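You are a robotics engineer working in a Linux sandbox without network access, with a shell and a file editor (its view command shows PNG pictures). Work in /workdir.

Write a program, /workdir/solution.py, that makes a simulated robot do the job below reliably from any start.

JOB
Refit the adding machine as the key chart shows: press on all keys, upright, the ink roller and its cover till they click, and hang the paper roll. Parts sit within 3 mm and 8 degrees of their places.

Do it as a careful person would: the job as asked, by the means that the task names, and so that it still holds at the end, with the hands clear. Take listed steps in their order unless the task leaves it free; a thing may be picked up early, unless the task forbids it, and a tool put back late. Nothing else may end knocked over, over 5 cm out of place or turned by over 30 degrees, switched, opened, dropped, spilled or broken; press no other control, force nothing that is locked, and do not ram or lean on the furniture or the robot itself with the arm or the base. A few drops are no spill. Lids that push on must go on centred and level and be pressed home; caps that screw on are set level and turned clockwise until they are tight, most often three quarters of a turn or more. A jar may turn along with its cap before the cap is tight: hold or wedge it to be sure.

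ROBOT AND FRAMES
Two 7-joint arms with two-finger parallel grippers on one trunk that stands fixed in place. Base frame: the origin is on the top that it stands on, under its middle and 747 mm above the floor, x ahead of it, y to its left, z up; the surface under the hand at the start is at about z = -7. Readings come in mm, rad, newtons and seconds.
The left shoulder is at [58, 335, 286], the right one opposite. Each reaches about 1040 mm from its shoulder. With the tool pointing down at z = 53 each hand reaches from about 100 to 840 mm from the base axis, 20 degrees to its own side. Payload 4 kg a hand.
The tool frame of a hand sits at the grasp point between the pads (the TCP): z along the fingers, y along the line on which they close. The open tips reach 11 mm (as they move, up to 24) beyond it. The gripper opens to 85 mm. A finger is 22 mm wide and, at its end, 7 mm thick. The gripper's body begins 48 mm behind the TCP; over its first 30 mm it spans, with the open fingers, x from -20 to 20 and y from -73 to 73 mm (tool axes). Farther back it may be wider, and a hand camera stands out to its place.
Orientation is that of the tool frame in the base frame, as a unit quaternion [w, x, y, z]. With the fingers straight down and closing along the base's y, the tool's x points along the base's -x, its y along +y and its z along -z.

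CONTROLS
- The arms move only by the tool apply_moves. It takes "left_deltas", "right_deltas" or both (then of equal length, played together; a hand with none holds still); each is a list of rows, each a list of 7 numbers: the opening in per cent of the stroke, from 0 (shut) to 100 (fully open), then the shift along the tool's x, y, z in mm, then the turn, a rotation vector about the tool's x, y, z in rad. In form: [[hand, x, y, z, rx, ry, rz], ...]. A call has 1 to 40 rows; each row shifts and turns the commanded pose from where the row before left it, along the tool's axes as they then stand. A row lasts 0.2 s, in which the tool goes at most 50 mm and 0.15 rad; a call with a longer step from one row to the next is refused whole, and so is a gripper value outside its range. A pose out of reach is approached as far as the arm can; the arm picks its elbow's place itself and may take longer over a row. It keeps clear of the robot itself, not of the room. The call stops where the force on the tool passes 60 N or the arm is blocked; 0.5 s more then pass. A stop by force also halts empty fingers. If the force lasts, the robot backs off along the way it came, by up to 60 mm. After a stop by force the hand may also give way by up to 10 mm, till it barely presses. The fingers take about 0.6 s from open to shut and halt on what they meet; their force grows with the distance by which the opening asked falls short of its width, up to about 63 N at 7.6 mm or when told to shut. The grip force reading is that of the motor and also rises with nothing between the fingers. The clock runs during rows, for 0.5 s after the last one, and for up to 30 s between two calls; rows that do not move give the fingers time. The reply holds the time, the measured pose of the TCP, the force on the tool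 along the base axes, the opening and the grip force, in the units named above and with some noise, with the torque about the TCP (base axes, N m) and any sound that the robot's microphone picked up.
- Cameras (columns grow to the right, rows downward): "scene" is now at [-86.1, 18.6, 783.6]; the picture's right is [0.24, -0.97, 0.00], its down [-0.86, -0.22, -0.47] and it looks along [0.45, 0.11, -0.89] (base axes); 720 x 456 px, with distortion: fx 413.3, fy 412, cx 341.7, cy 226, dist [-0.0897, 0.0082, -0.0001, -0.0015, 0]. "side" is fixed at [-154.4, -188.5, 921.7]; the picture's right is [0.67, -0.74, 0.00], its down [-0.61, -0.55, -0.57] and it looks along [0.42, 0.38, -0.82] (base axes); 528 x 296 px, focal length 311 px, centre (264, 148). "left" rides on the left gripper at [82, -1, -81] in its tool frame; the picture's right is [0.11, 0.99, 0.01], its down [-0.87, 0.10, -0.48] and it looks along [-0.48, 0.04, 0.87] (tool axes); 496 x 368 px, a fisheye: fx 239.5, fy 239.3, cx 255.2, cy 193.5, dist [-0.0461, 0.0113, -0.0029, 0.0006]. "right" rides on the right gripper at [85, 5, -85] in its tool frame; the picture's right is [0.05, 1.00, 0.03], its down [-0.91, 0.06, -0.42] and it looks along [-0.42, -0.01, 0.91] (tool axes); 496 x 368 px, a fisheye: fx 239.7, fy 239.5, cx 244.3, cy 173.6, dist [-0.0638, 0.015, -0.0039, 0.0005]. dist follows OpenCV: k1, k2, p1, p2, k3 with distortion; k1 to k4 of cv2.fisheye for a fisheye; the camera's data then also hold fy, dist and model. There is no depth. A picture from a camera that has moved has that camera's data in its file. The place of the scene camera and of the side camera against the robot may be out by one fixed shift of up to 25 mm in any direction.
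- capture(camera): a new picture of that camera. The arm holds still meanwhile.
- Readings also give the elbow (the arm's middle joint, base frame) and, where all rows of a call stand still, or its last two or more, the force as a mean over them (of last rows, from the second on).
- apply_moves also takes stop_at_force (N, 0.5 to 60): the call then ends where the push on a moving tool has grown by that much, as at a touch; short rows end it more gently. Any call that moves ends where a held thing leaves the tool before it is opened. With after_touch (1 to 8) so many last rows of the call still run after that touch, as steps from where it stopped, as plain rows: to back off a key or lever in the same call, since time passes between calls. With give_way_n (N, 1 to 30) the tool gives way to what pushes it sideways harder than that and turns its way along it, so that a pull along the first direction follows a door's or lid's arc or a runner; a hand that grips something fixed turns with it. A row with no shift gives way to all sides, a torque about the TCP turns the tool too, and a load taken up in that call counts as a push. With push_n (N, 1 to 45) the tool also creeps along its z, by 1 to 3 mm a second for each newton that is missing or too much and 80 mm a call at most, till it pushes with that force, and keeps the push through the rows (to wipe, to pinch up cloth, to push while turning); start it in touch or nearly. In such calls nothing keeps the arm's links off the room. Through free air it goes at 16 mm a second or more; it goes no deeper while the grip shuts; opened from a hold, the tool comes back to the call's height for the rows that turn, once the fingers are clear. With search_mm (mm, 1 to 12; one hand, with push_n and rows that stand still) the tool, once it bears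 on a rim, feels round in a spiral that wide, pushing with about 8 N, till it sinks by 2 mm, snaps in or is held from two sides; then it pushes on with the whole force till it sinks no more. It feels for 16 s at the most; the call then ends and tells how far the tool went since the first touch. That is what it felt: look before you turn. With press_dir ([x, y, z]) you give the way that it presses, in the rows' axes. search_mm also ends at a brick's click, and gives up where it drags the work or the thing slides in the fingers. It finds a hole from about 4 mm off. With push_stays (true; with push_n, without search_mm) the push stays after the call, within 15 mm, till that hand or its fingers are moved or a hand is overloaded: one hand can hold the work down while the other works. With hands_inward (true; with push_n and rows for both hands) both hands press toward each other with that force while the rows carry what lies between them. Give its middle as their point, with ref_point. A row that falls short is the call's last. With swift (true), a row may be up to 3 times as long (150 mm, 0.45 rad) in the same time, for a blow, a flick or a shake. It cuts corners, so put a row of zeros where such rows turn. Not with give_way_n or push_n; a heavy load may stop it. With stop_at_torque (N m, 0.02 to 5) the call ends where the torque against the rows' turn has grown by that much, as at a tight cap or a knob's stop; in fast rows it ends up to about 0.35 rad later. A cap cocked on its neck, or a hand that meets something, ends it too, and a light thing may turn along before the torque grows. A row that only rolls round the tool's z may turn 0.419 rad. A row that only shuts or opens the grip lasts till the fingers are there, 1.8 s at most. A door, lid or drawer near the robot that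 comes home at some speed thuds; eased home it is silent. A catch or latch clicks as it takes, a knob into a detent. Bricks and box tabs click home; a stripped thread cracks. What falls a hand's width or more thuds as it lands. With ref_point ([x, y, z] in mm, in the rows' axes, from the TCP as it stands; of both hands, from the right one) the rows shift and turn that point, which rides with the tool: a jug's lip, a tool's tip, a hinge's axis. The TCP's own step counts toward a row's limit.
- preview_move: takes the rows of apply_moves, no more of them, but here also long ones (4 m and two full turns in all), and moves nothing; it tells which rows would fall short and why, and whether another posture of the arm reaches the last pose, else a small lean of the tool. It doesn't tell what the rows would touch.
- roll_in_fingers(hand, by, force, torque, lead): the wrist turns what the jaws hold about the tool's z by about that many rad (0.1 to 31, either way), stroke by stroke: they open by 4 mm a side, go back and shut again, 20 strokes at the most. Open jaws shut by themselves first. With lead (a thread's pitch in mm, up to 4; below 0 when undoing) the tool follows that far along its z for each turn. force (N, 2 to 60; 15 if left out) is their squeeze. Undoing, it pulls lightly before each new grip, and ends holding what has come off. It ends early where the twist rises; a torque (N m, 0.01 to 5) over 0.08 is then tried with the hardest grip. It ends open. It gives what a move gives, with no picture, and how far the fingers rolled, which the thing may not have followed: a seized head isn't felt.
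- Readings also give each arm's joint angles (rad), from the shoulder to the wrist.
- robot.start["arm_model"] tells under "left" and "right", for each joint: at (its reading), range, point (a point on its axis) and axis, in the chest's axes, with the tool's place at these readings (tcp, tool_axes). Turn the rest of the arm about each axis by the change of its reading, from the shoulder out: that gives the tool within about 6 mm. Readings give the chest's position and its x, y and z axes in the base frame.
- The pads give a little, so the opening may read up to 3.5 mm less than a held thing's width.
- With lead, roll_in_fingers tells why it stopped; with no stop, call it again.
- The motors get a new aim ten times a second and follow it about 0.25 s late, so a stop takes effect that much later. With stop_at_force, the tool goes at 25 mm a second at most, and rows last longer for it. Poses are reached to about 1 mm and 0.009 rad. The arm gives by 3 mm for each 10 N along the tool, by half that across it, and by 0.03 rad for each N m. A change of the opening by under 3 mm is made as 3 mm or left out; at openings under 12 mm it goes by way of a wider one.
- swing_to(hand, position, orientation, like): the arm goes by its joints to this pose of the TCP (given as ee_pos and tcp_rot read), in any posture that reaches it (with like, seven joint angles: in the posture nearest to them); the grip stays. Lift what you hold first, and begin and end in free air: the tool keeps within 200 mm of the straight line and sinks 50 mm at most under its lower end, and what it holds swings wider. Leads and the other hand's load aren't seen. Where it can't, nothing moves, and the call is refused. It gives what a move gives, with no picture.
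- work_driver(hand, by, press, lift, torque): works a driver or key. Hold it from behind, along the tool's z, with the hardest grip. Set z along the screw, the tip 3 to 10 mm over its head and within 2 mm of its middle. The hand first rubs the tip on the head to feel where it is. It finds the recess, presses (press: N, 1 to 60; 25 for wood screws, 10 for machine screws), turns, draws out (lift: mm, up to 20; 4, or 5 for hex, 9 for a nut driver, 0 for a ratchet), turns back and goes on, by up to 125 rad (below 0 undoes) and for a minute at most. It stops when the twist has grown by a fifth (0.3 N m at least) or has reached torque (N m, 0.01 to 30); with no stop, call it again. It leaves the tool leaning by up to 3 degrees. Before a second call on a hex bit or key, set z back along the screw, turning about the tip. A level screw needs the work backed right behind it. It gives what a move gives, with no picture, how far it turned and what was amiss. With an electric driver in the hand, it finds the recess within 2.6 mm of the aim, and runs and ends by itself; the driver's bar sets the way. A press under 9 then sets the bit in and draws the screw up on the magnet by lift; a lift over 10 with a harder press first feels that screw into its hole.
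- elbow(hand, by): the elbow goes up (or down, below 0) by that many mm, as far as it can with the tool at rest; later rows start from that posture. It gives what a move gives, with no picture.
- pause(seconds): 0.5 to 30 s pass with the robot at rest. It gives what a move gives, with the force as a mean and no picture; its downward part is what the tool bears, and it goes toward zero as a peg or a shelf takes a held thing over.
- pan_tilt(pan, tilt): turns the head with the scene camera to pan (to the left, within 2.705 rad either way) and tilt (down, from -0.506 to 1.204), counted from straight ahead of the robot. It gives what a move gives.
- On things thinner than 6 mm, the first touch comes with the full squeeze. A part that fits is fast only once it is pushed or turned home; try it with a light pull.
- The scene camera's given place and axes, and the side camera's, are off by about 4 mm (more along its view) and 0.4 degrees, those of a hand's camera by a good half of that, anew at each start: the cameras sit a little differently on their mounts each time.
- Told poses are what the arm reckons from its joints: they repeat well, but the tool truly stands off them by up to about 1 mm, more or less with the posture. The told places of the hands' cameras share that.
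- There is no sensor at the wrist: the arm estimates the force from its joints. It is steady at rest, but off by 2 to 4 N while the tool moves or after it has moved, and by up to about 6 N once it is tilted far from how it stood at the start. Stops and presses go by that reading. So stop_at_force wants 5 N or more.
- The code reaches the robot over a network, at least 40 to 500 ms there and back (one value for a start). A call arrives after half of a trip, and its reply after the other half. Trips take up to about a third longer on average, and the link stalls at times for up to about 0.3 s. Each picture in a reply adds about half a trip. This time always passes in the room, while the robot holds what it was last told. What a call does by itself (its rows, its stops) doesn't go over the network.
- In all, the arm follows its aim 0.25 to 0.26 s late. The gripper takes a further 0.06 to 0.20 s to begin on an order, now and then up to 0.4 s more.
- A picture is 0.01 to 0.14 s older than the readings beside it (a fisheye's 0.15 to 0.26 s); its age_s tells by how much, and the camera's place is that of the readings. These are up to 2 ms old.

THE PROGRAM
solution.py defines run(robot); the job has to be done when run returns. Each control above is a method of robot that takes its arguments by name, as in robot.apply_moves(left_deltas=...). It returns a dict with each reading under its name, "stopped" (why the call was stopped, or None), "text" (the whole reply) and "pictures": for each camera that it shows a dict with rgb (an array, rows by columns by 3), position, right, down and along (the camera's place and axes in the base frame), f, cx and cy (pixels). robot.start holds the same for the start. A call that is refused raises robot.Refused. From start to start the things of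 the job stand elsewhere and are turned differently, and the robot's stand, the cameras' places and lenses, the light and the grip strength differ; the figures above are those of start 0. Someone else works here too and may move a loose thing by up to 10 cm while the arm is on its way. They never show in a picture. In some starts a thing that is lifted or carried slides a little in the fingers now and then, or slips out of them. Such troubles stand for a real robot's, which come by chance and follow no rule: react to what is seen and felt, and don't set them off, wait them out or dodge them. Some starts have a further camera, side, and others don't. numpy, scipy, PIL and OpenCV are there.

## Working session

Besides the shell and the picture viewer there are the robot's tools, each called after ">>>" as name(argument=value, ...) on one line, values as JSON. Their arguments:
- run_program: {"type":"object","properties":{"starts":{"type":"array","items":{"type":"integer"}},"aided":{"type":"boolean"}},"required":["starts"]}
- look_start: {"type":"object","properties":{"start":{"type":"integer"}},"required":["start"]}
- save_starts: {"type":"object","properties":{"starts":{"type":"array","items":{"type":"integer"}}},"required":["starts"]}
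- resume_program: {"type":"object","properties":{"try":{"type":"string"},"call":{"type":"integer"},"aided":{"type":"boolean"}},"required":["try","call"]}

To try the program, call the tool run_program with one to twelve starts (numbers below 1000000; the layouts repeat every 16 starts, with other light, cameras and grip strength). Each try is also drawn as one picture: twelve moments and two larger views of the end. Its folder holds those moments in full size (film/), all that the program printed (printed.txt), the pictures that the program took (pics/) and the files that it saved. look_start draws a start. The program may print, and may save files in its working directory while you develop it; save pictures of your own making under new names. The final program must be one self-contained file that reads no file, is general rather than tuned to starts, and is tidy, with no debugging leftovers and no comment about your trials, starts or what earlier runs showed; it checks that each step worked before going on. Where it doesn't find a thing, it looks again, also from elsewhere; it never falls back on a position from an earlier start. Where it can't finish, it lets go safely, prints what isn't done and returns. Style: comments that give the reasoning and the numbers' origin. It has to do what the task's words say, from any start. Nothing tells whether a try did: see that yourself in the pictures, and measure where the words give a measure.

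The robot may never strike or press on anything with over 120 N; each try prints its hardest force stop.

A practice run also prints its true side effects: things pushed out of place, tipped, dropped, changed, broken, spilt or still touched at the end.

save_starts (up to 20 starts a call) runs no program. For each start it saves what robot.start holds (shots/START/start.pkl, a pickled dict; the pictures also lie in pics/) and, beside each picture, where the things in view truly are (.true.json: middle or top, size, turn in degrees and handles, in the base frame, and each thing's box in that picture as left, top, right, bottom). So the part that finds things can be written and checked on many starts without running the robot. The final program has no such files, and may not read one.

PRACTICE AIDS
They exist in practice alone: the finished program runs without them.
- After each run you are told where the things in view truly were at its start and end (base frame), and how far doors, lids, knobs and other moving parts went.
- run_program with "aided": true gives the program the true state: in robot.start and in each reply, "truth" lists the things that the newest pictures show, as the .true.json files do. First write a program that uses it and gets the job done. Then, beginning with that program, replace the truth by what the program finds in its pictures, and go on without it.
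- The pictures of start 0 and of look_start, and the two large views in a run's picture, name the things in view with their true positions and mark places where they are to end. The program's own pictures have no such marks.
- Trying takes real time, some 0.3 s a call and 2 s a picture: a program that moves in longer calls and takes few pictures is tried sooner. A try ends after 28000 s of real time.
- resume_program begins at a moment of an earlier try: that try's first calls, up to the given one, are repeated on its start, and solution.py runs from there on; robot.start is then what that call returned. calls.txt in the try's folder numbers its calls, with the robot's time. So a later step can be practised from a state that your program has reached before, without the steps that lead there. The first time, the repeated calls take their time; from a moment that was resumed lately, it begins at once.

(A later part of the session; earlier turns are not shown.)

View /workdir/v/sc0.png

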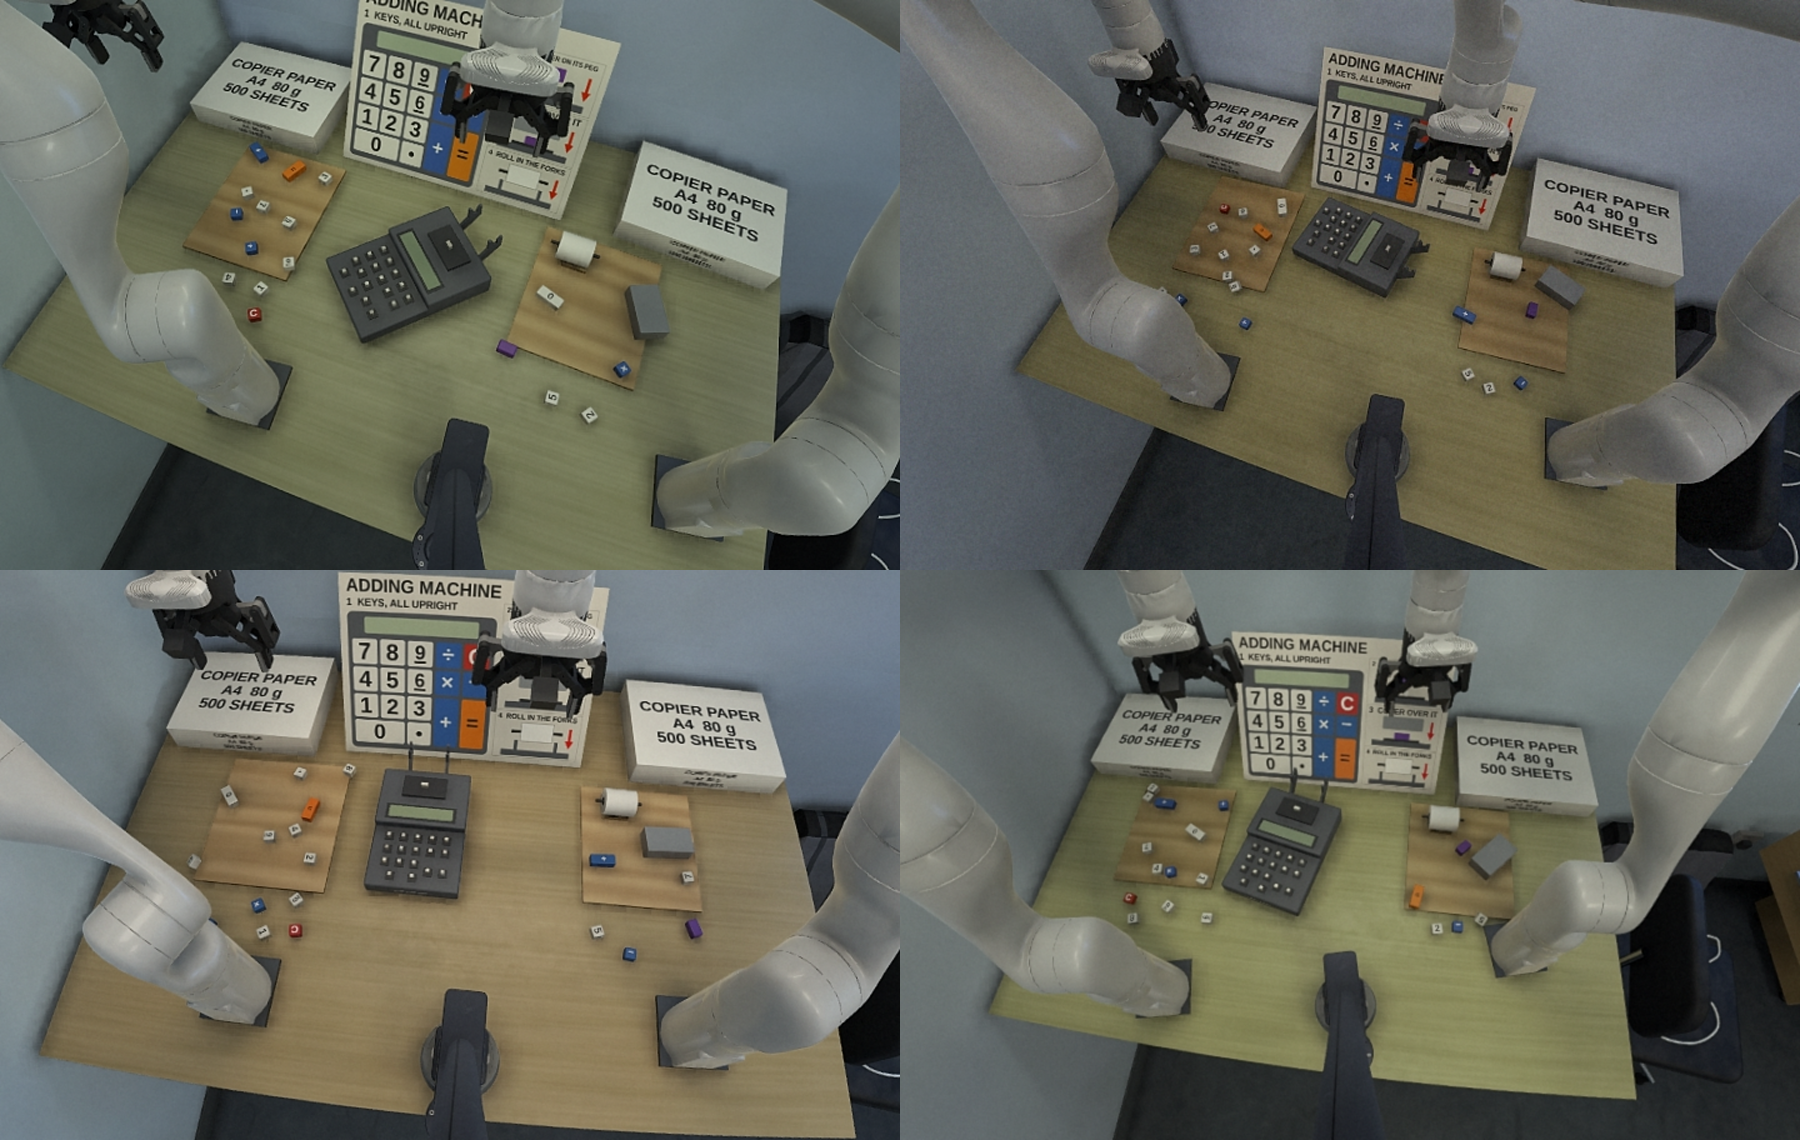

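View /workdir/v/sc1.png

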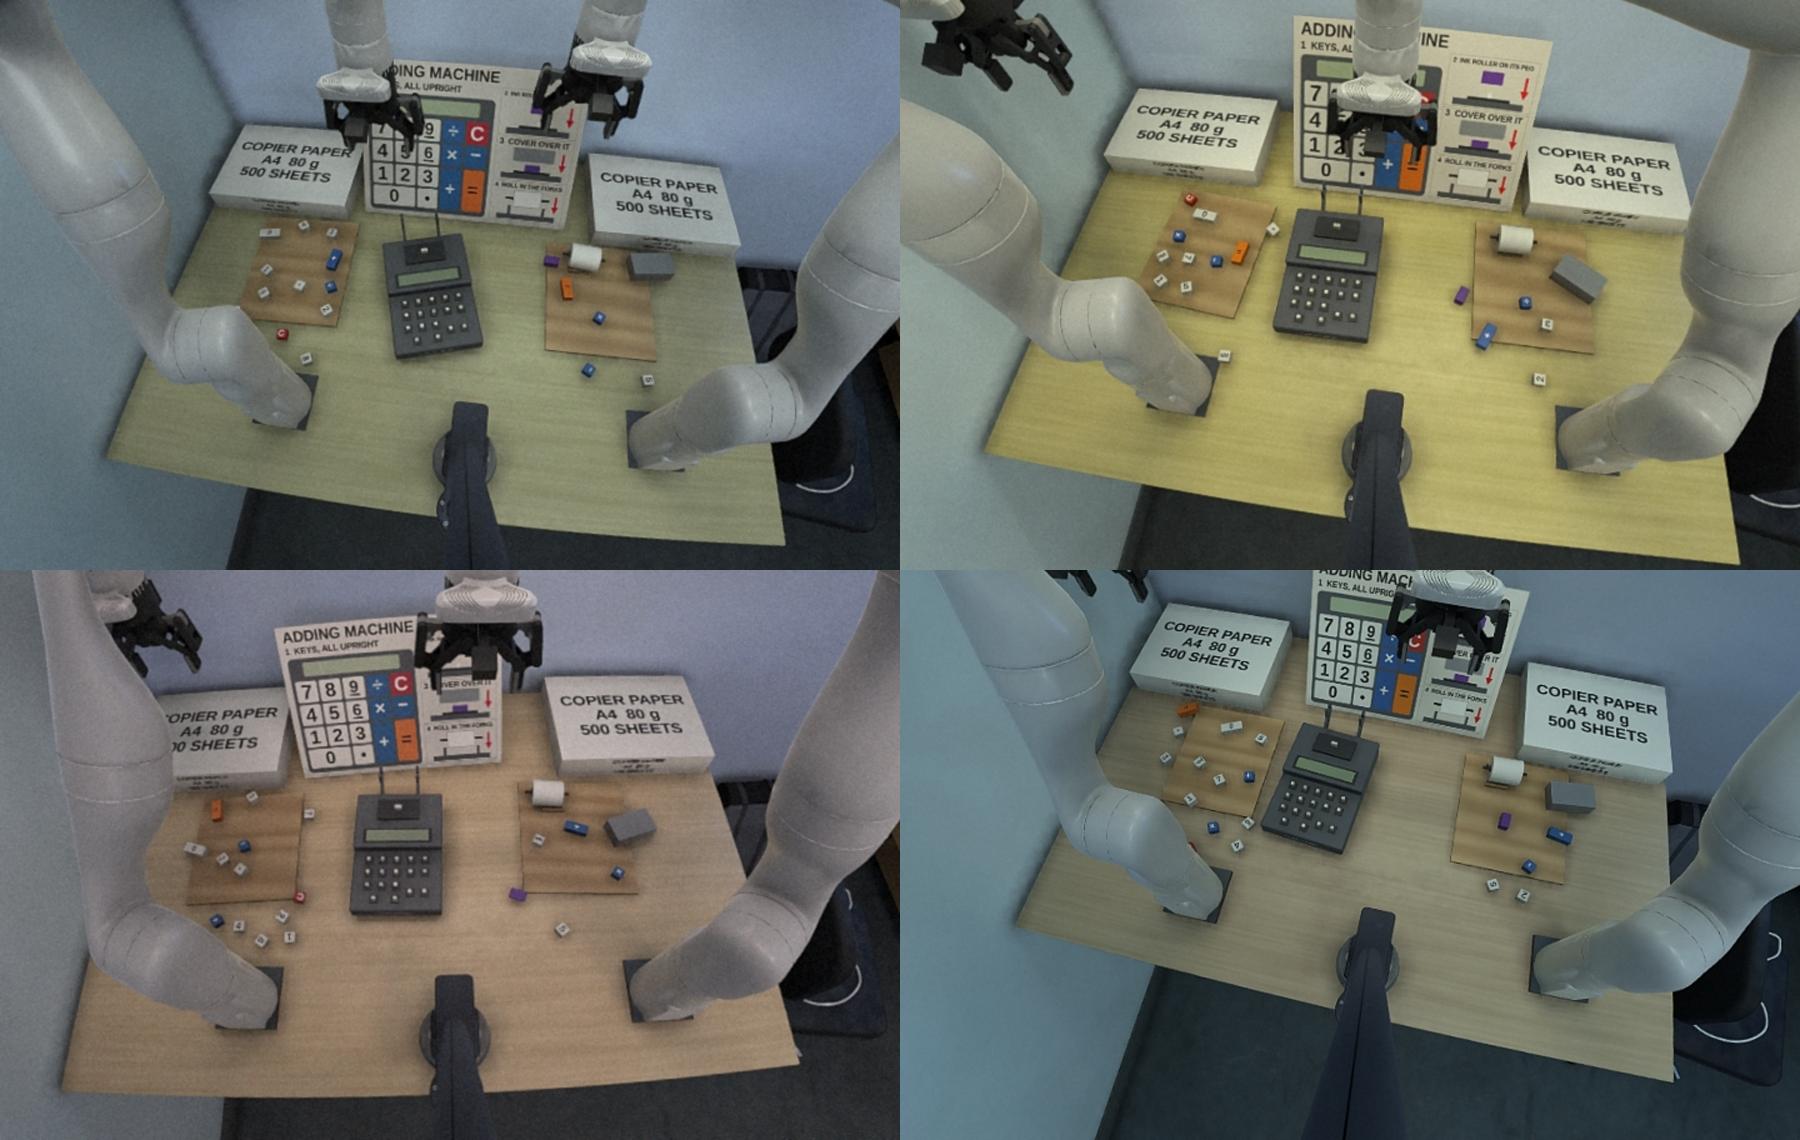

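View /workdir/v/sc2.png

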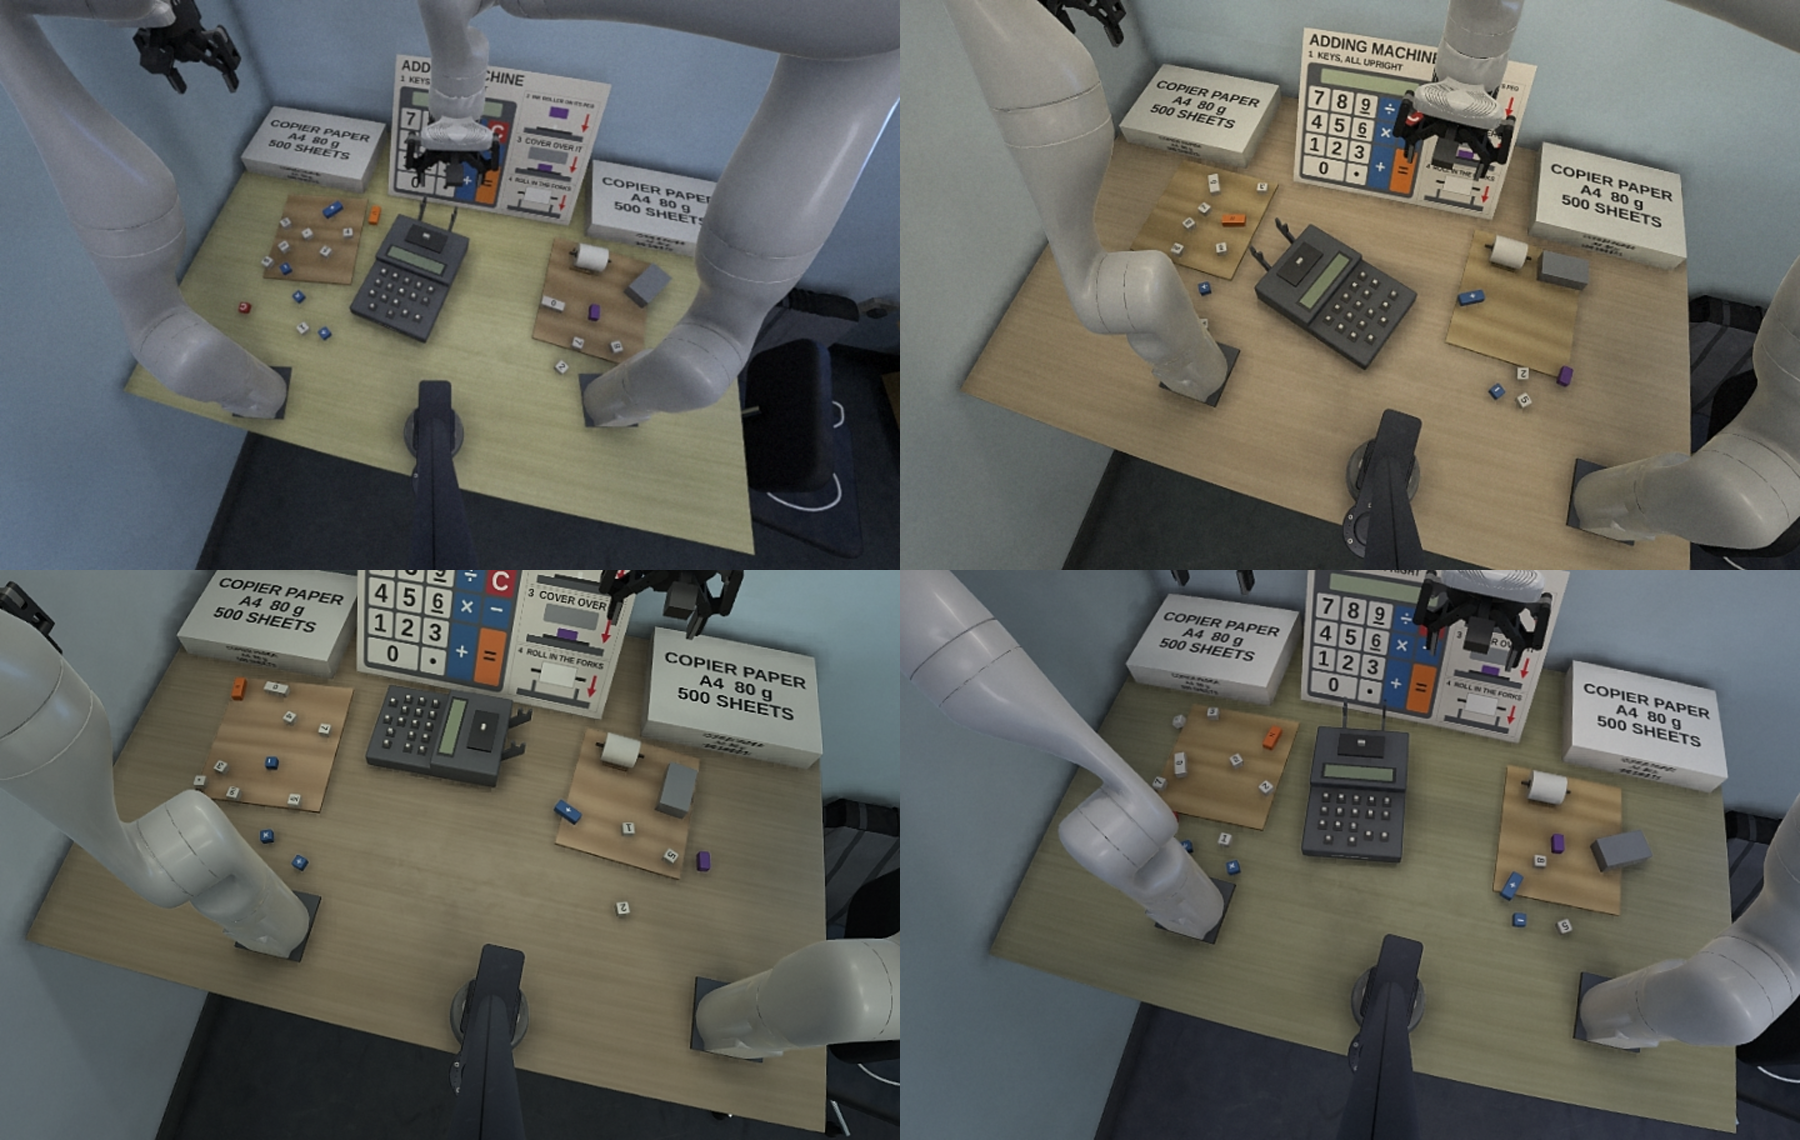

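View /workdir/v/sc3.png

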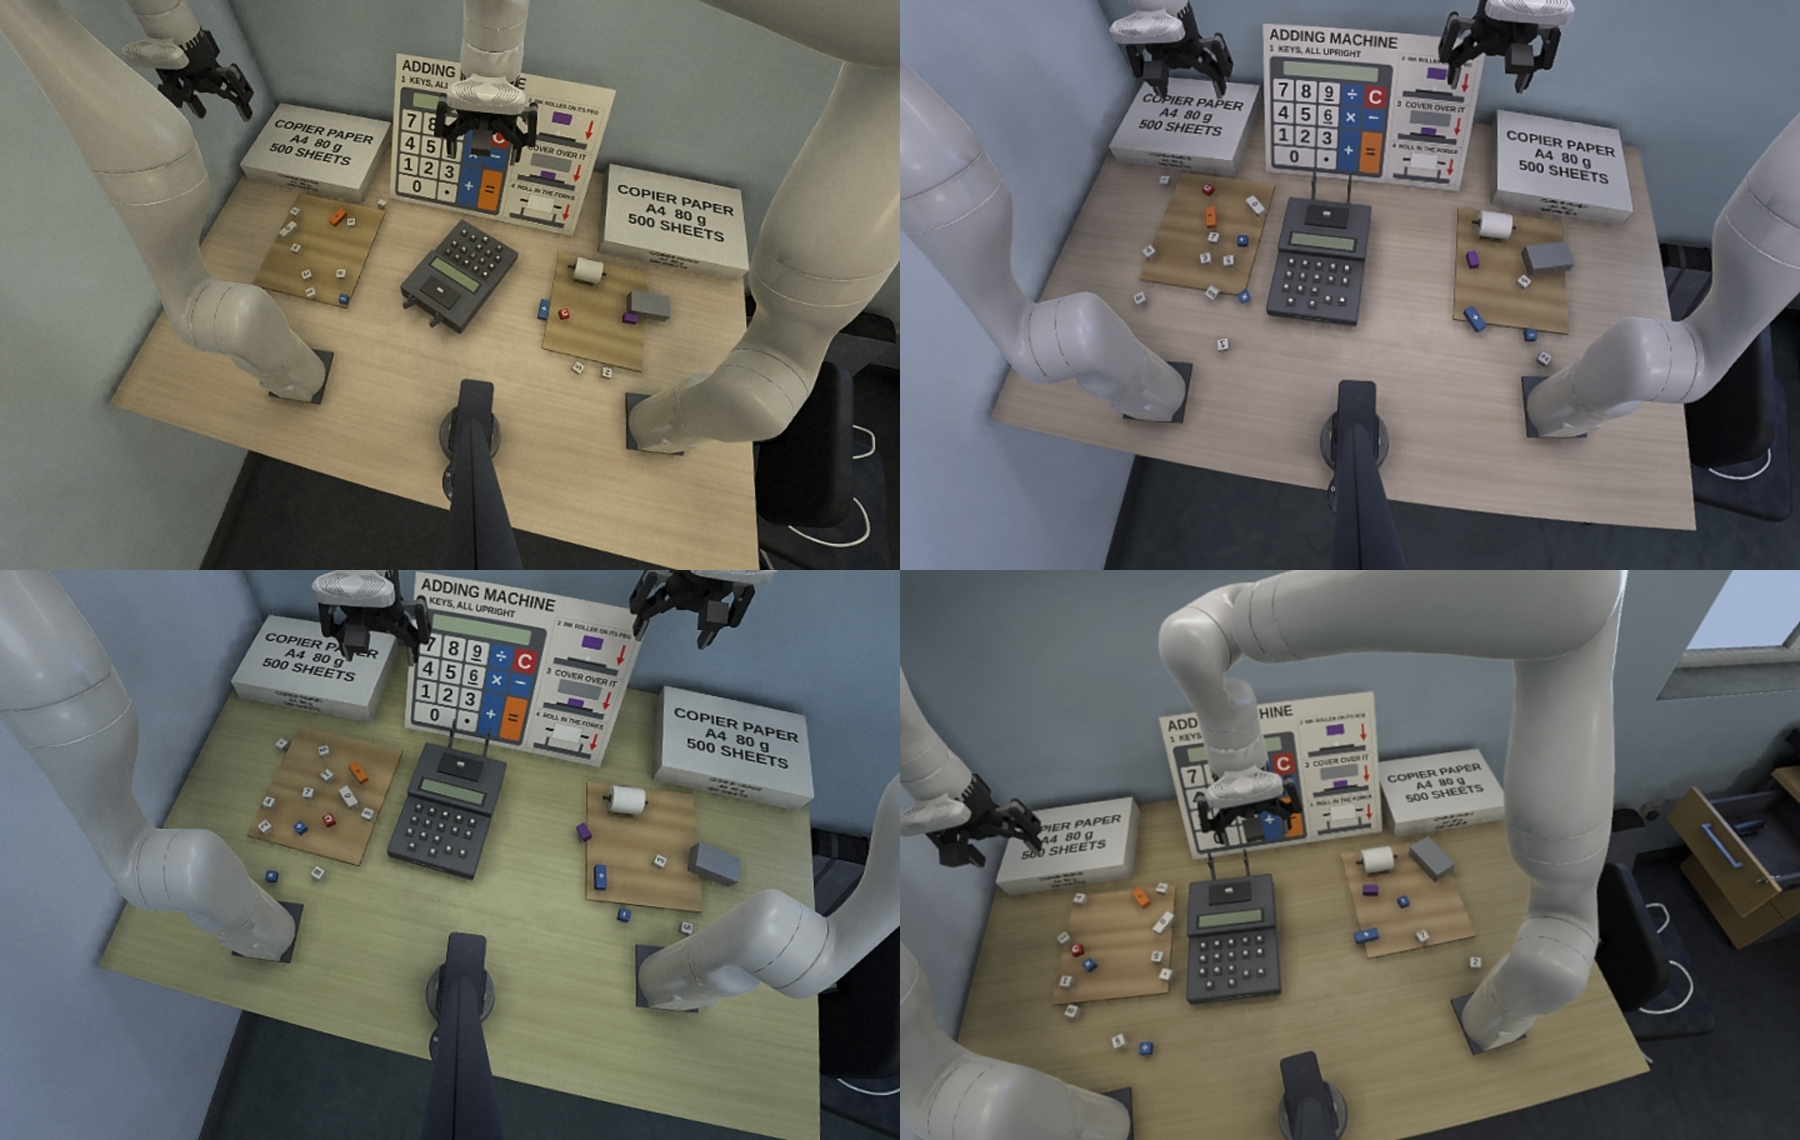

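>>> save_starts(starts=[16,17,21,32,1005])

```text
shots/16: start.pkl, pics/000_scene.true.json, pics/000_right.true.json, pics/000_left.true.json, pics/000_side.true.json
shots/17: start.pkl, pics/000_scene.true.json, pics/000_right.true.json, pics/000_left.true.json, pics/000_side.true.json
shots/21: start.pkl, pics/000_scene.true.json, pics/000_right.true.json, pics/000_left.true.json, pics/000_side.true.json
shots/32: start.pkl, pics/000_scene.true.json, pics/000_right.true.json, pics/000_left.true.json, pics/000_side.true.json
shots/1005: start.pkl, pics/000_scene.true.json, pics/000_right.true.json, pics/000_left.true.json, pics/000_side.true.json
```

```bash
cd /workdir; python3 -c "
import pickle,json,glob
for i in [0,16,32,1,17,5,21,1005]:
    d=pickle.load(open(f'shots/{i}/start.pkl','rb'))
    print(i,d['left_ee_pos'],d['right_ee_pos'],list(d['pictures']))
    T={}
    for f in glob.glob(f'shots/{i}/pics/*.true.json'):
        for t in json.load(open(f))['things']: T[t['name']]=t
    for n,t in list(T.items())[:4]:
        print('    ',n,t.get('centre'),t['size'],t['yaw'],t['tilt'],t['foot_top_z'])
"
cat > ex_lib.py <<'EOF'
import numpy as np, pickle, time, math
from scipy.spatial.transform import Rotation as Rot
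def q2R(q): return Rot.from_quat([q[1],q[2],q[3],q[0]]).as_matrix()
def Rz(a): return Rot.from_rotvec([0,0,a]).as_matrix()
def Ry(a): return Rot.from_rotvec([0,a,0]).as_matrix()
DOWN=np.diag([-1.,1,-1])
class B:
    def __init__(s,robot):
        s.r=robot; s.last=robot.start; s.op={'left':100,'right':100}; s.log=[]; s.n=0
    def pose(s,h): return np.array(s.last[h+'_ee_pos']),q2R(s.last[h+'_tcp_rot'])
    def rows(s,h,p,R,step=40,ast=0.14,frm=None):
        p0,R0=frm or s.pose(h); p=np.array(p,float)
        rv=Rot.from_matrix(R0.T@R).as_rotvec()
        n=max(1,int(math.ceil(max(np.linalg.norm(p-p0)/step,np.linalg.norm(rv)/ast))))
        out=[];Rc=R0
        for i in range(n):
            out.append([s.op[h]]+list(map(float,Rc.T@(p-p0)/n))+list(map(float,rv/n))); Rc=Rc@Rot.from_rotvec(rv/n).as_matrix()
        return out
    def go(s,h,p,R,step=40,**k):
        rows=s.rows(h,p,R,step)
        t=time.time()
        for i in range(0,len(rows),40):
            s.last=s.r.apply_moves(**{h+'_deltas':rows[i:i+40]},**k)
            if s.last['stopped']: break
        pp,RR=s.pose(h)
        print('go',h,np.round(p,1),'err',np.round(pp-p,1),np.round(Rot.from_matrix(R.T@RR).as_rotvec(),3),s.last['stopped'],list(s.last.get('pictures',{})),'q',s.last[h+'_joint angles'],'F',s.last[h+'_contact_force'],'clock',s.last['clock'],'rt %.1f'%(time.time()-t))
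        return s.last
    def grip(s,h,mm,n=3):
        s.op[h]=mm/85*100
        s.last=s.r.apply_moves(**{h+'_deltas':[[s.op[h],0,0,0,0,0,0]]*n})
        print('grip',mm,s.last[h+'_finger_gap'],s.last[h+'_gripper_force'],s.last[h+'_contact_force'])
    def cap(s,c):
        t=time.time()
        s.last=s.r.capture(camera=c)
        pickle.dump(dict(s.last),open('cap_%03d.pkl'%s.n,'wb')); print('cap',s.n,c,'rt %.1f'%(time.time()-t)); s.n+=1
        return s.last
    def truth(s,name,src=None):
        for t in (src or s.r.start)['truth']:
            if t['name']==name: return t
EOF
cat ex_lib.py > solution.py; cat >> solution.py <<'EOF'
def run(robot):
    b=B(robot)
    print(type(robot.start['truth']), [m for m in dir(robot) if not m.startswith('_')])
    m=b.truth('adding machine'); c=np.array(m['centre']); yaw=math.radians(m['yaw'])
    M=Rz(yaw)
    kb=c+M@[0,-70,0]
    for z,a in [(200,0),(100,0),(100,yaw+math.pi/2),(65,yaw+math.pi/2),(65,yaw),(65,yaw+math.pi)]:
        b.go('right',[kb[0],kb[1],z],Rz(a)@DOWN); b.cap('right')
    print(b.last['text']); print([k for k in b.last])
    pg=c+M@[0,55,0]
    for z,a in [(110,yaw+math.pi),(110,yaw+math.pi/2),(110,yaw)]:
        b.go('right',[pg[0],pg[1],z],Rz(a)@DOWN); b.cap('right')
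    print(b.last['text'])
    for p in [(400,-117,110),(350,-210,110),(250,-50,100),(250,-50,40),(300,-100,60)]:
        b.go('right',p,DOWN); r=b.cap('right'); print([(t['name'],t.get('centre'),t['size'],t['yaw'],t['tilt']) for t in r['truth']])
    b.go('right',(300,-100,200),DOWN)
    b.grip('right',0); b.cap('right')
    b.grip('right',30); b.cap('right')
    for p in [(400,430,200),(380,430,100),(380,437,40),(450,420,60)]:
        b.go('left',p,DOWN); r=b.cap('left'); print([(t['name'],t.get('centre'),t['size'],t['yaw'],t['tilt']) for t in r['truth']])
    b.go('right',(400,-300,250),DOWN)
    b.cap('scene')
    for p,R in [((166,446,10),DOWN),((182,372,10),Rz(0.3)@Ry(0.5)@DOWN),((105,398,10),Rz(1.0)@Ry(0.7)@DOWN)]:
        r=robot.preview_move(left_deltas=b.rows('left',p,R)); print(r if 'text' not in r else (r['text'],[k for k in r]))
EOF
```

```text
0 [414.2, 588.9, 283.2] [374.1, 39.2, 292.0] ['scene', 'right', 'left', 'side']
     adding machine [323.0, 135.0, 34.0] [160.0, 267.0, 82.0] -141.0 0 [-7.0, 75.0]
     paper roll [419.0, -117.0, 24.0] [86.0, 48.0, 48.0] 82.0 11 [-4.0, 52.0]
     seven keycap [381.0, 437.0, 9.0] [19.0, 19.0, 15.0] 175.0 0 [1.0, 16.0]
     eight keycap [166.0, 446.0, 0.0] [19.0, 19.0, 15.0] -132.0 0 [-7.0, 8.0]
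16 [444.4, 511.9, 279.4] [375.7, -3.7, 311.0] ['scene', 'right', 'left', 'side']
     adding machine [323.0, 135.0, 34.0] [160.0, 267.0, 82.0] -141.0 0 [-7.0, 75.0]
     paper roll [419.0, -117.0, 24.0] [86.0, 48.0, 48.0] 82.0 11 [-4.0, 52.0]
     seven keycap [381.0, 437.0, 9.0] [19.0, 19.0, 15.0] 175.0 0 [1.0, 16.0]
     eight keycap [166.0, 446.0, 0.0] [19.0, 19.0, 15.0] -132.0 0 [-7.0, 8.0]
32 [456.9, 481.4, 327.1] [374.7, 32.8, 292.4] ['scene', 'right', 'left', 'side']
     adding machine [323.0, 135.0, 34.0] [160.0, 267.0, 82.0] -141.0 0 [-7.0, 75.0]
     paper roll [419.0, -117.0, 24.0] [86.0, 48.0, 48.0] 82.0 11 [-4.0, 52.0]
     seven keycap [382.0, 437.0, 9.0] [19.0, 19.0, 15.0] 175.0 0 [1.0, 16.0]
     eight keycap [166.0, 446.0, 0.0] [19.0, 19.0, 15.0] -132.0 0 [-7.0, 8.0]
1 [439.4, 447.6, 247.2] [374.5, -33.1, 270.5] ['scene', 'right', 'left', 'side']
     adding machine [389.0, 101.0, 33.0] [154.0, 256.0, 79.0] 163.0 0 [-6.0, 73.0]
     paper roll [395.0, -189.0, 24.0] [83.0, 46.0, 46.0] 87.0 11 [-3.0, 51.0]
     seven keycap [377.0, 429.0, 9.0] [18.0, 18.0, 14.0] 48.0 0 [2.0, 16.0]
     eight keycap [427.0, 377.0, 9.0] [18.0, 18.0, 14.0] 112.0 0 [2.0, 16.0]
17 [488.4, 375.0, 252.0] [375.7, -14.7, 308.4] ['scene', 'right', 'left', 'side']
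     adding machine [389.0, 101.0, 33.0] [154.0, 256.0, 79.0] 163.0 0 [-6.0, 73.0]
     paper roll [395.0, -189.0, 24.0] [83.0, 46.0, 46.0] 87.0 11 [-3.0, 51.0]
     seven keycap [377.0, 429.0, 9.0] [18.0, 18.0, 14.0] 48.0 0 [2.0, 16.0]
     eight keycap [427.0, 377.0, 9.0] [18.0, 18.0, 14.0] 112.0 0 [2.0, 16.0]
5 [341.0, 510.2, 359.8] [373.2, 51.0, 256.9] ['scene', 'right', 'left', 'side']
     adding machine [311.0, 122.0, 39.0] [163.0, 273.0, 84.0] -89.0 0 [-2.0, 81.0]
     paper roll [406.0, -201.0, 30.0] [88.0, 49.0, 49.0] -90.0 8 [2.0, 58.0]
     seven keycap [287.0, 388.0, 13.0] [19.0, 19.0, 15.0] 176.0 0 [5.0, 21.0]
     eight keycap [105.0, 398.0, 5.0] [19.0, 19.0, 15.0] 167.0 0 [-2.0, 13.0]
21 [451.2, 537.8, 359.9] [368.8, 74.4, 327.6] ['scene', 'right', 'left', 'side']
     adding machine [311.0, 122.0, 39.0] [163.0, 273.0, 84.0] -89.0 0 [-2.0, 81.0]
     paper roll [412.0, -205.0, 30.0] [88.0, 49.0, 49.0] -90.0 11 [1.0, 59.0]
     seven keycap [287.0, 388.0, 13.0] [19.0, 19.0, 15.0] 176.0 0 [5.0, 21.0]
     eight keycap [105.0, 398.0, 5.0] [19.0, 19.0, 15.0] 167.0 0 [-2.0, 13.0]
1005 [453.0, 300.4, 269.4] [430.3, -162.3, 308.2] ['scene', 'right', 'left', 'side']
     adding machine [335.0, 70.0, 35.0] [160.0, 268.0, 82.0] -95.0 0 [-6.0, 76.0]
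     paper roll [401.0, -254.0, 25.0] [86.0, 48.0, 48.0] 84.0 11 [-3.0, 53.0]
     seven keycap [356.0, 281.0, 9.0] [19.0, 19.0, 15.0] -98.0 0 [2.0, 17.0]
     eight keycap [227.0, 400.0, 1.0] [19.0, 19.0, 15.0] -147.0 0 [-6.0, 9.0]
```

>>> run_program(starts=[0], aided=true)

```text
start 0: the program crashed; ended at 3 s after 2 calls; force stops 0; side effects: none; picture: runs/003_start0/film.png
truly, at the start (base frame, mm): adding machine middle [323.0, 135.0, 34.0], turned -141.0 degrees; paper roll middle [419.0, -117.0, 24.0], turned 82.0 degrees; seven keycap middle [381.0, 437.0, 9.0], turned 175.0 degrees; eight keycap middle [166.0, 446.0, 0.0], turned -132.0 degrees; nine keycap middle [282.0, 348.0, 9.0], turned -67.0 degrees; divide keycap middle [295.0, 423.0, 9.0], turned -65.0 degrees; clear keycap middle [182.0, 372.0, 0.0], turned -63.0 degrees; four keycap middle [232.0, 440.0, 0.0], turned 97.0 degrees; five keycap middle [162.0, -116.0, 0.0], turned -4.0 degrees; six keycap middle [360.0, 379.0, 9.0], turned 167.0 degrees; times keycap middle [230.0, -216.0, 8.0], turned 133.0 degrees; minus keycap middle [356.0, 479.0, 9.0], turned -160.0 degrees; one keycap middle [228.0, 379.0, 0.0], turned -23.0 degrees; two keycap middle [148.0, -175.0, 0.0], turned 46.0 degrees; three keycap middle [470.0, 349.0, 9.0], turned -22.0 degrees; plus keycap middle [501.0, 497.0, 9.0], turned 141.0 degrees
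truly, at the end (base frame, mm): adding machine middle [323.0, 135.0, 34.0], turned -141.0 degrees; paper roll middle [419.0, -117.0, 24.0], turned 82.0 degrees; seven keycap middle [381.0, 437.0, 9.0], turned 175.0 degrees; eight keycap middle [166.0, 446.0, 0.0], turned -132.0 degrees; nine keycap middle [282.0, 348.0, 9.0], turned -67.0 degrees; divide keycap middle [295.0, 423.0, 9.0], turned -65.0 degrees; clear keycap middle [182.0, 372.0, 0.0], turned -63.0 degrees; four keycap middle [232.0, 440.0, 0.0], turned 97.0 degrees; five keycap middle [162.0, -116.0, 0.0], turned -4.0 degrees; six keycap middle [360.0, 379.0, 9.0], turned 167.0 degrees; times keycap middle [230.0, -216.0, 8.0], turned 133.0 degrees; minus keycap middle [356.0, 479.0, 9.0], turned -160.0 degrees; one keycap middle [228.0, 379.0, 0.0], turned -23.0 degrees; two keycap middle [148.0, -175.0, 0.0], turned 46.0 degrees; three keycap middle [470.0, 349.0, 9.0], turned -22.0 degrees; plus keycap middle [501.0, 497.0, 9.0], turned 141.0 degrees
<class 'list'> ['Refused', 'start']
go right [278.9 189.4 200. ] err [ 0.2 -0.4  1. ] [ 0.002  0.    -0.004] None [] q [1.164, 0.686, -0.009, 1.213, 0.007, 1.244, 1.972] F [0.4, -1.3, 1.9] clock 2.5 rt 1.2
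cap 0 right rt 0.5
Traceback (most recent call last):
  File "solution.py", line 47, in run
    b.go('right',[kb[0],kb[1],z],Rz(a)@DOWN); b.cap('right')
    ~~~~^^^^^^^^^^^^^^^^^^^^^^^^^^^^^^^^^^^^
  File "solution.py", line 20, in go
    rows=s.rows(h,p,R,step)
  File "solution.py", line 12, in rows
    p0,R0=frm or s.pose(h); p=np.array(p,float)
                 ~~~~~~^^^
  File "solution.py", line 10, in pose
    def pose(s,h): return np.array(s.last[h+'_ee_pos']),q2R(s.last[h+'_tcp_rot'])
                                   ~~~~~~^^^^^^^^^^^^^
KeyError: 'right_ee_pos'
```

```bash
cd /workdir; python3 - <<'EOF'
import pickle
d=pickle.load(open('runs/003_start0/cap_000.pkl','rb')); print({k:(v if k not in('pictures','truth') else '...') for k,v in d.items()})
for f in ['ex_lib.py','solution.py']:
    s=open(f).read()
    s=s.replace("s.last=s.r.capture(camera=c)","s.last={**s.last,**s.r.capture(camera=c)}")
    open(f,'w').write(s)
EOF
ls -R runs/003_start0; cat runs/003_start0/calls.txt | cut -c1-300
```

```text
{'stopped': None, 'text': 'taken', 'taken': '', 'truth': '...', 'pictures': '...'}
runs/003_start0:
calls.txt
cap_000.pkl
film
film.png
pics
printed.txt
solution.py

runs/003_start0/film:
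00_0s.png
01_0s.png
02_0s.png
03_0s.png
04_0s.png
05_0s.png
06_3s.png
07_3s.png
08_3s.png
09_3s.png
10_3s.png
11_3s.png

runs/003_start0/pics:
000_left.json
000_left.png
000_right.json
000_right.png
000_scene.json
000_scene.png
000_side.json
000_side.png
002_right.json
002_right.png
1 2.5 s apply_moves
2 2.6 s capture
```

>>> run_program(starts=[0], aided=true)

```text
start 0: the program ran to its end; ended at 47 s after 46 calls; force stops 0; side effects: none; picture: runs/004_start0/film.png
truly, at the start (base frame, mm): adding machine middle [323.0, 135.0, 34.0], turned -141.0 degrees; paper roll middle [419.0, -117.0, 24.0], turned 82.0 degrees; seven keycap middle [381.0, 437.0, 9.0], turned 175.0 degrees; eight keycap middle [166.0, 446.0, 0.0], turned -132.0 degrees; nine keycap middle [282.0, 348.0, 9.0], turned -67.0 degrees; divide keycap middle [295.0, 423.0, 9.0], turned -65.0 degrees; clear keycap middle [182.0, 372.0, 0.0], turned -63.0 degrees; four keycap middle [232.0, 440.0, 0.0], turned 97.0 degrees; five keycap middle [162.0, -116.0, 0.0], turned -4.0 degrees; six keycap middle [360.0, 379.0, 9.0], turned 167.0 degrees; times keycap middle [230.0, -216.0, 8.0], turned 133.0 degrees; minus keycap middle [356.0, 479.0, 9.0], turned -160.0 degrees; one keycap middle [228.0, 379.0, 0.0], turned -23.0 degrees; two keycap middle [148.0, -175.0, 0.0], turned 46.0 degrees; three keycap middle [470.0, 349.0, 9.0], turned -22.0 degrees; plus keycap middle [501.0, 497.0, 9.0], turned 141.0 degrees
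truly, at the end (base frame, mm): adding machine middle [323.0, 135.0, 34.0], turned -141.0 degrees; paper roll middle [419.0, -117.0, 24.0], turned 82.0 degrees; seven keycap middle [381.0, 437.0, 9.0], turned 175.0 degrees; nine keycap middle [282.0, 348.0, 9.0], turned -67.0 degrees; divide keycap middle [295.0, 423.0, 9.0], turned -65.0 degrees; clear keycap middle [182.0, 372.0, 0.0], turned -63.0 degrees; four keycap middle [232.0, 440.0, 0.0], turned 97.0 degrees; five keycap middle [162.0, -116.0, 0.0], turned -4.0 degrees; six keycap middle [360.0, 379.0, 9.0], turned 167.0 degrees; times keycap middle [230.0, -216.0, 8.0], turned 133.0 degrees; minus keycap middle [356.0, 479.0, 9.0], turned -160.0 degrees; one keycap middle [228.0, 379.0, 0.0], turned -23.0 degrees; two keycap middle [148.0, -175.0, 0.0], turned 46.0 degrees; three keycap middle [470.0, 349.0, 9.0], turned -22.0 degrees; plus keycap middle [501.0, 497.0, 9.0], turned 141.0 degrees; equals keycap middle [474.0, 413.0, 9.0], turned 61.0 degrees
, [19.0, 19.0, 15.0], 167.0, 0), ('times keycap', [230.0, -216.0, 8.0], [19.0, 19.0, 15.0], 133.0, 0), ('minus keycap', [356.0, 479.0, 9.0], [19.0, 19.0, 15.0], -160.0, 0), ('one keycap', [228.0, 379.0, 0.0], [19.0, 19.0, 15.0], -23.0, 0), ('two keycap', [148.0, -175.0, 0.0], [19.0, 19.0, 15.0], 46.0, 0), ('three keycap', [470.0, 349.0, 9.0], [19.0, 19.0, 15.0], -22.0, 0), ('plus keycap', [501.0, 497.0, 9.0], [19.0, 44.0, 15.0], 141.0, 0), ('equals keycap', [474.0, 413.0, 9.0], [19.0, 44.0, 15.0], 61.0, 0)]
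go left [450 420  60] err [ 1.  -0.2  0.7] [-0.002  0.004 -0.004] None [] q [-0.065, 0.592, 0.229, 1.995, -0.229, 0.581, -2.697] F [1.1, -0.3, -1.2] clock 44.8 rt 0.5
cap 19 left rt 0.4
[('adding machine', [323.0, 135.0, 34.0], [160.0, 267.0, 82.0], -141.0, 0), ('paper roll', [419.0, -117.0, 24.0], [86.0, 48.0, 48.0], 82.0, 11), ('seven keycap', [381.0, 437.0, 9.0], [19.0, 19.0, 15.0], 175.0, 0), ('nine keycap', [282.0, 348.0, 9.0], [19.0, 19.0, 15.0], -67.0, 0), ('divide keycap', [295.0, 423.0, 9.0], [19.0, 19.0, 15.0], -65.0, 0), ('clear keycap', [182.0, 372.0, 0.0], [19.0, 19.0, 15.0], -63.0, 0), ('four keycap', [232.0, 440.0, 0.0], [19.0, 19.0, 15.0], 97.0, 0), ('five keycap', [162.0, -116.0, 0.0], [19.0, 19.0, 15.0], -4.0, 0), ('six keycap', [360.0, 379.0, 9.0], [19.0, 19.0, 15.0], 167.0, 0), ('times keycap', [230.0, -216.0, 8.0], [19.0, 19.0, 15.0], 133.0, 0), ('minus keycap', [356.0, 479.0, 9.0], [19.0, 19.0, 15.0], -160.0, 0), ('one keycap', [228.0, 379.0, 0.0], [19.0, 19.0, 15.0], -23.0, 0), ('two keycap', [148.0, -175.0, 0.0], [19.0, 19.0, 15.0], 46.0, 0), ('three keycap', [470.0, 349.0, 9.0], [19.0, 19.0, 15.0], -22.0, 0), ('plus keycap', [501.0, 497.0, 9.0], [19.0, 44.0, 15.0], 141.0, 0), ('equals keycap', [474.0, 413.0, 9.0], [19.0, 44.0, 15.0], 61.0, 0)]
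go right [ 400 -300  250] err [-0.5 -0.4 -0.7] [-0.006 -0.002  0.006] None [] q [0.133, 0.143, 0.063, 1.902, -0.016, 1.096, 3.072] F [0.2, 0.4, 0.8] clock 46.9 rt 1.0
cap 20 scene rt 0.7
('left hand would fall short: row 6, 7, 8 (row 6: joint 4 at its end (1 is at the shoulder); short by 37.0 mm and 0.0 rad; no clear posture reaches the last pose from here; it does with the tool turned by [-0.192, 0.192, 0.0] rad about the base axes)', ['stopped', 'text', 'left hand would fall short', 'truth', 'pictures'])
('every row is in reach', ['stopped', 'text', 'every row is in reach', 'truth', 'pictures'])
('every row is in reach', ['stopped', 'text', 'every row is in reach', 'truth', 'pictures'])
```

```bash
cd /workdir; grep -E "^(go|grip)" runs/004_start0/printed.txt | cut -c1-220; grep "^\[('" runs/004_start0/printed.txt | grep -oE "\('(ink|zero|point|cover|roller|[a-z]* cover|dec)[^)]*\)" | sort -u; cat > mont.py <<'EOF'
import sys,cv2,pickle,numpy as np
def mont(ims,cols,out):
    h=max(i.shape[0] for i in ims);w=max(i.shape[1] for i in ims)
    rows=(len(ims)+cols-1)//cols
    M=np.zeros((rows*h,cols*w,3),np.uint8)
    for k,i in enumerate(ims):
        if i.ndim==2: i=np.dstack([i]*3)
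        M[k//cols*h:k//cols*h+i.shape[0],k%cols*w:k%cols*w+i.shape[1]]=np.clip(i,0,255)
    cv2.imwrite(out,M[...,::-1])
if __name__=='__main__':
    d=sys.argv[1]; sc=float(sys.argv[2]); cols=int(sys.argv[3])
    ims=[]
    for n in sys.argv[4:]:
        r=pickle.load(open(f'{d}/cap_{int(n):03d}.pkl','rb'))
        im=list(r['pictures'].values())[0]['rgb']
        ims.append(cv2.resize(im,None,fx=sc,fy=sc,interpolation=cv2.INTER_CUBIC))
    mont(ims,cols,'v/m.png')
EOF
python3 mont.py runs/004_start0 1.8 2 1 3 6 7
```

```text
go right [278.9 189.4 200. ] err [ 0.2 -0.4  1. ] [ 0.002  0.    -0.004] None [] q [1.164, 0.686, -0.009, 1.213, 0.007, 1.244, 1.972] F [0.4, -1.3, 1.9] clock 2.5 rt 1.2
go right [278.9 189.4 100. ] err [0.1 1.2 0.1] [-0.002 -0.002  0.006] None [] q [1.155, 0.796, -0.028, 1.349, 0.026, 0.995, 1.948] F [1.1, -2.0, 0.8] clock 4.6 rt 0.9
go right [278.9 189.4 100. ] err [-0.1 -0.   0. ] [-0.002  0.001  0.001] None [] q [1.283, 0.796, 0.208, 1.361, -0.176, 1.002, 1.208] F [0.7, -0.6, 2.0] clock 6.9 rt 1.0
go right [278.9 189.4  65. ] err [ 0.4 -0.2 -0.5] [ 0.     0.    -0.001] None [] q [1.274, 0.845, 0.192, 1.388, -0.18, 0.925, 1.213] F [0.7, -1.4, 0.6] clock 7.8 rt 0.4
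go right [278.9 189.4  65. ] err [-0.  -0.3 -0.5] [ 0.  0. -0.] None [] q [1.485, 0.899, 0.592, 1.4, -0.543, 1.007, -0.096] F [0.3, -0.4, 0.7] clock 10.9 rt 1.5
go right [278.9 189.4  65. ] err [-0.1 -0.6 -0.1] [-0.001  0.002 -0.003] None [] q [1.061, 0.857, -0.197, 1.377, 0.185, 0.927, 2.52] F [1.3, -1.2, 0.7] clock 16.2 rt 2.5
go right [357.6  92.3 110. ] err [-0.1 -0.2 -0.6] [-0.003  0.001 -0.003] None [] q [0.822, 0.705, -0.216, 1.532, 0.173, 0.925, 2.73] F [0.3, 0.8, 0.9] clock 17.9 rt 0.8
go right [357.6  92.3 110. ] err [0.5 0.3 0.2] [0.    0.    0.008] None [] q [1.082, 0.691, 0.211, 1.541, -0.169, 0.929, 1.428] F [-0.4, -0.3, -0.3] clock 21.0 rt 1.4
go right [357.6  92.3 110. ] err [ 0.3  0.3 -0.1] [-0.002 -0.001  0.002] None [] q [1.307, 0.745, 0.597, 1.55, -0.469, 0.997, 0.105] F [0.7, 0.1, 1.0] clock 24.1 rt 1.5
go right [ 400 -117  110] err [ 1.4 -0.1  0.1] [-0.006 -0.002 -0.012] None [] q [0.492, 0.489, -0.08, 1.944, 0.051, 0.705, 2.552] F [0.3, 0.5, 0.9] clock 28.4 rt 2.0
go right [ 350 -210  110] err [-0.8  0.1  0.1] [ 0.004 -0.002  0.   ] None [] q [0.353, 0.342, -0.052, 2.218, 0.038, 0.581, 2.709] F [0.8, 0.2, 0.3] clock 29.9 rt 0.7
go right [250 -50 100] err [ 0.9  0.6 -0.1] [0.004 0.008 0.004] None [] q [0.908, 0.414, -0.077, 2.145, 0.049, 0.59, 2.121] F [1.3, -0.5, 0.2] clock 31.8 rt 0.8
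go right [250 -50  40] err [0.6 0.9 0.2] [0.    0.    0.004] None [] q [0.927, 0.564, -0.059, 2.203, 0.087, 0.377, 2.08] F [1.7, -1.0, 2.2] clock 32.9 rt 0.5
go right [ 300 -100   60] err [ 0.  -1.4  0.2] [-0.006  0.     0.002] None [] q [0.689, 0.499, -0.086, 2.217, 0.091, 0.426, 2.293] F [-0.5, -0.1, 2.1] clock 34.0 rt 0.5
go right [ 300 -100  200] err [ 0.   1.  -0.2] [ 0.004 -0.004 -0.008] None [] q [0.63, 0.204, -0.162, 2.016, 0.047, 0.927, 2.332] F [1.0, -1.1, 0.1] clock 35.6 rt 0.8
grip 0 0.0 50.0 [0.7, -1.4, 0.1]
grip 30 30.0 0.0 [0.5, -1.4, 0.1]
go left [400 430 200] err [ 0.  -0.2  0.2] [ 0.     0.    -0.004] None [] q [-0.061, 0.239, 0.278, 1.967, -0.08, 0.946, -2.766] F [0.7, 1.0, 0.1] clock 41.2 rt 0.8
go left [380 430 100] err [-0.9  0.1  0.1] [0.    0.    0.006] None [] q [-0.113, 0.401, 0.25, 2.175, -0.176, 0.585, -2.644] F [1.5, -0.7, -1.0] clock 42.5 rt 0.6
go left [380 437  40] err [ 0.5 -0.2 -0.4] [0.    0.002 0.006] None [] q [-0.206, 0.562, 0.161, 2.213, -0.227, 0.384, -2.585] F [0.0, 0.0, 0.1] clock 43.6 rt 0.5
go left [450 420  60] err [ 1.  -0.2  0.7] [-0.002  0.004 -0.004] None [] q [-0.065, 0.592, 0.229, 1.995, -0.229, 0.581, -2.697] F [1.1, -0.3, -1.2] clock 44.8 rt 0.5
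go right [ 400 -300  250] err [-0.5 -0.4 -0.7] [-0.006 -0.002  0.006] None [] q [0.133, 0.143, 0.063, 1.902, -0.016, 1.096, 3.072] F [0.2, 0.4, 0.8] clock 46.9 rt 1.0
```

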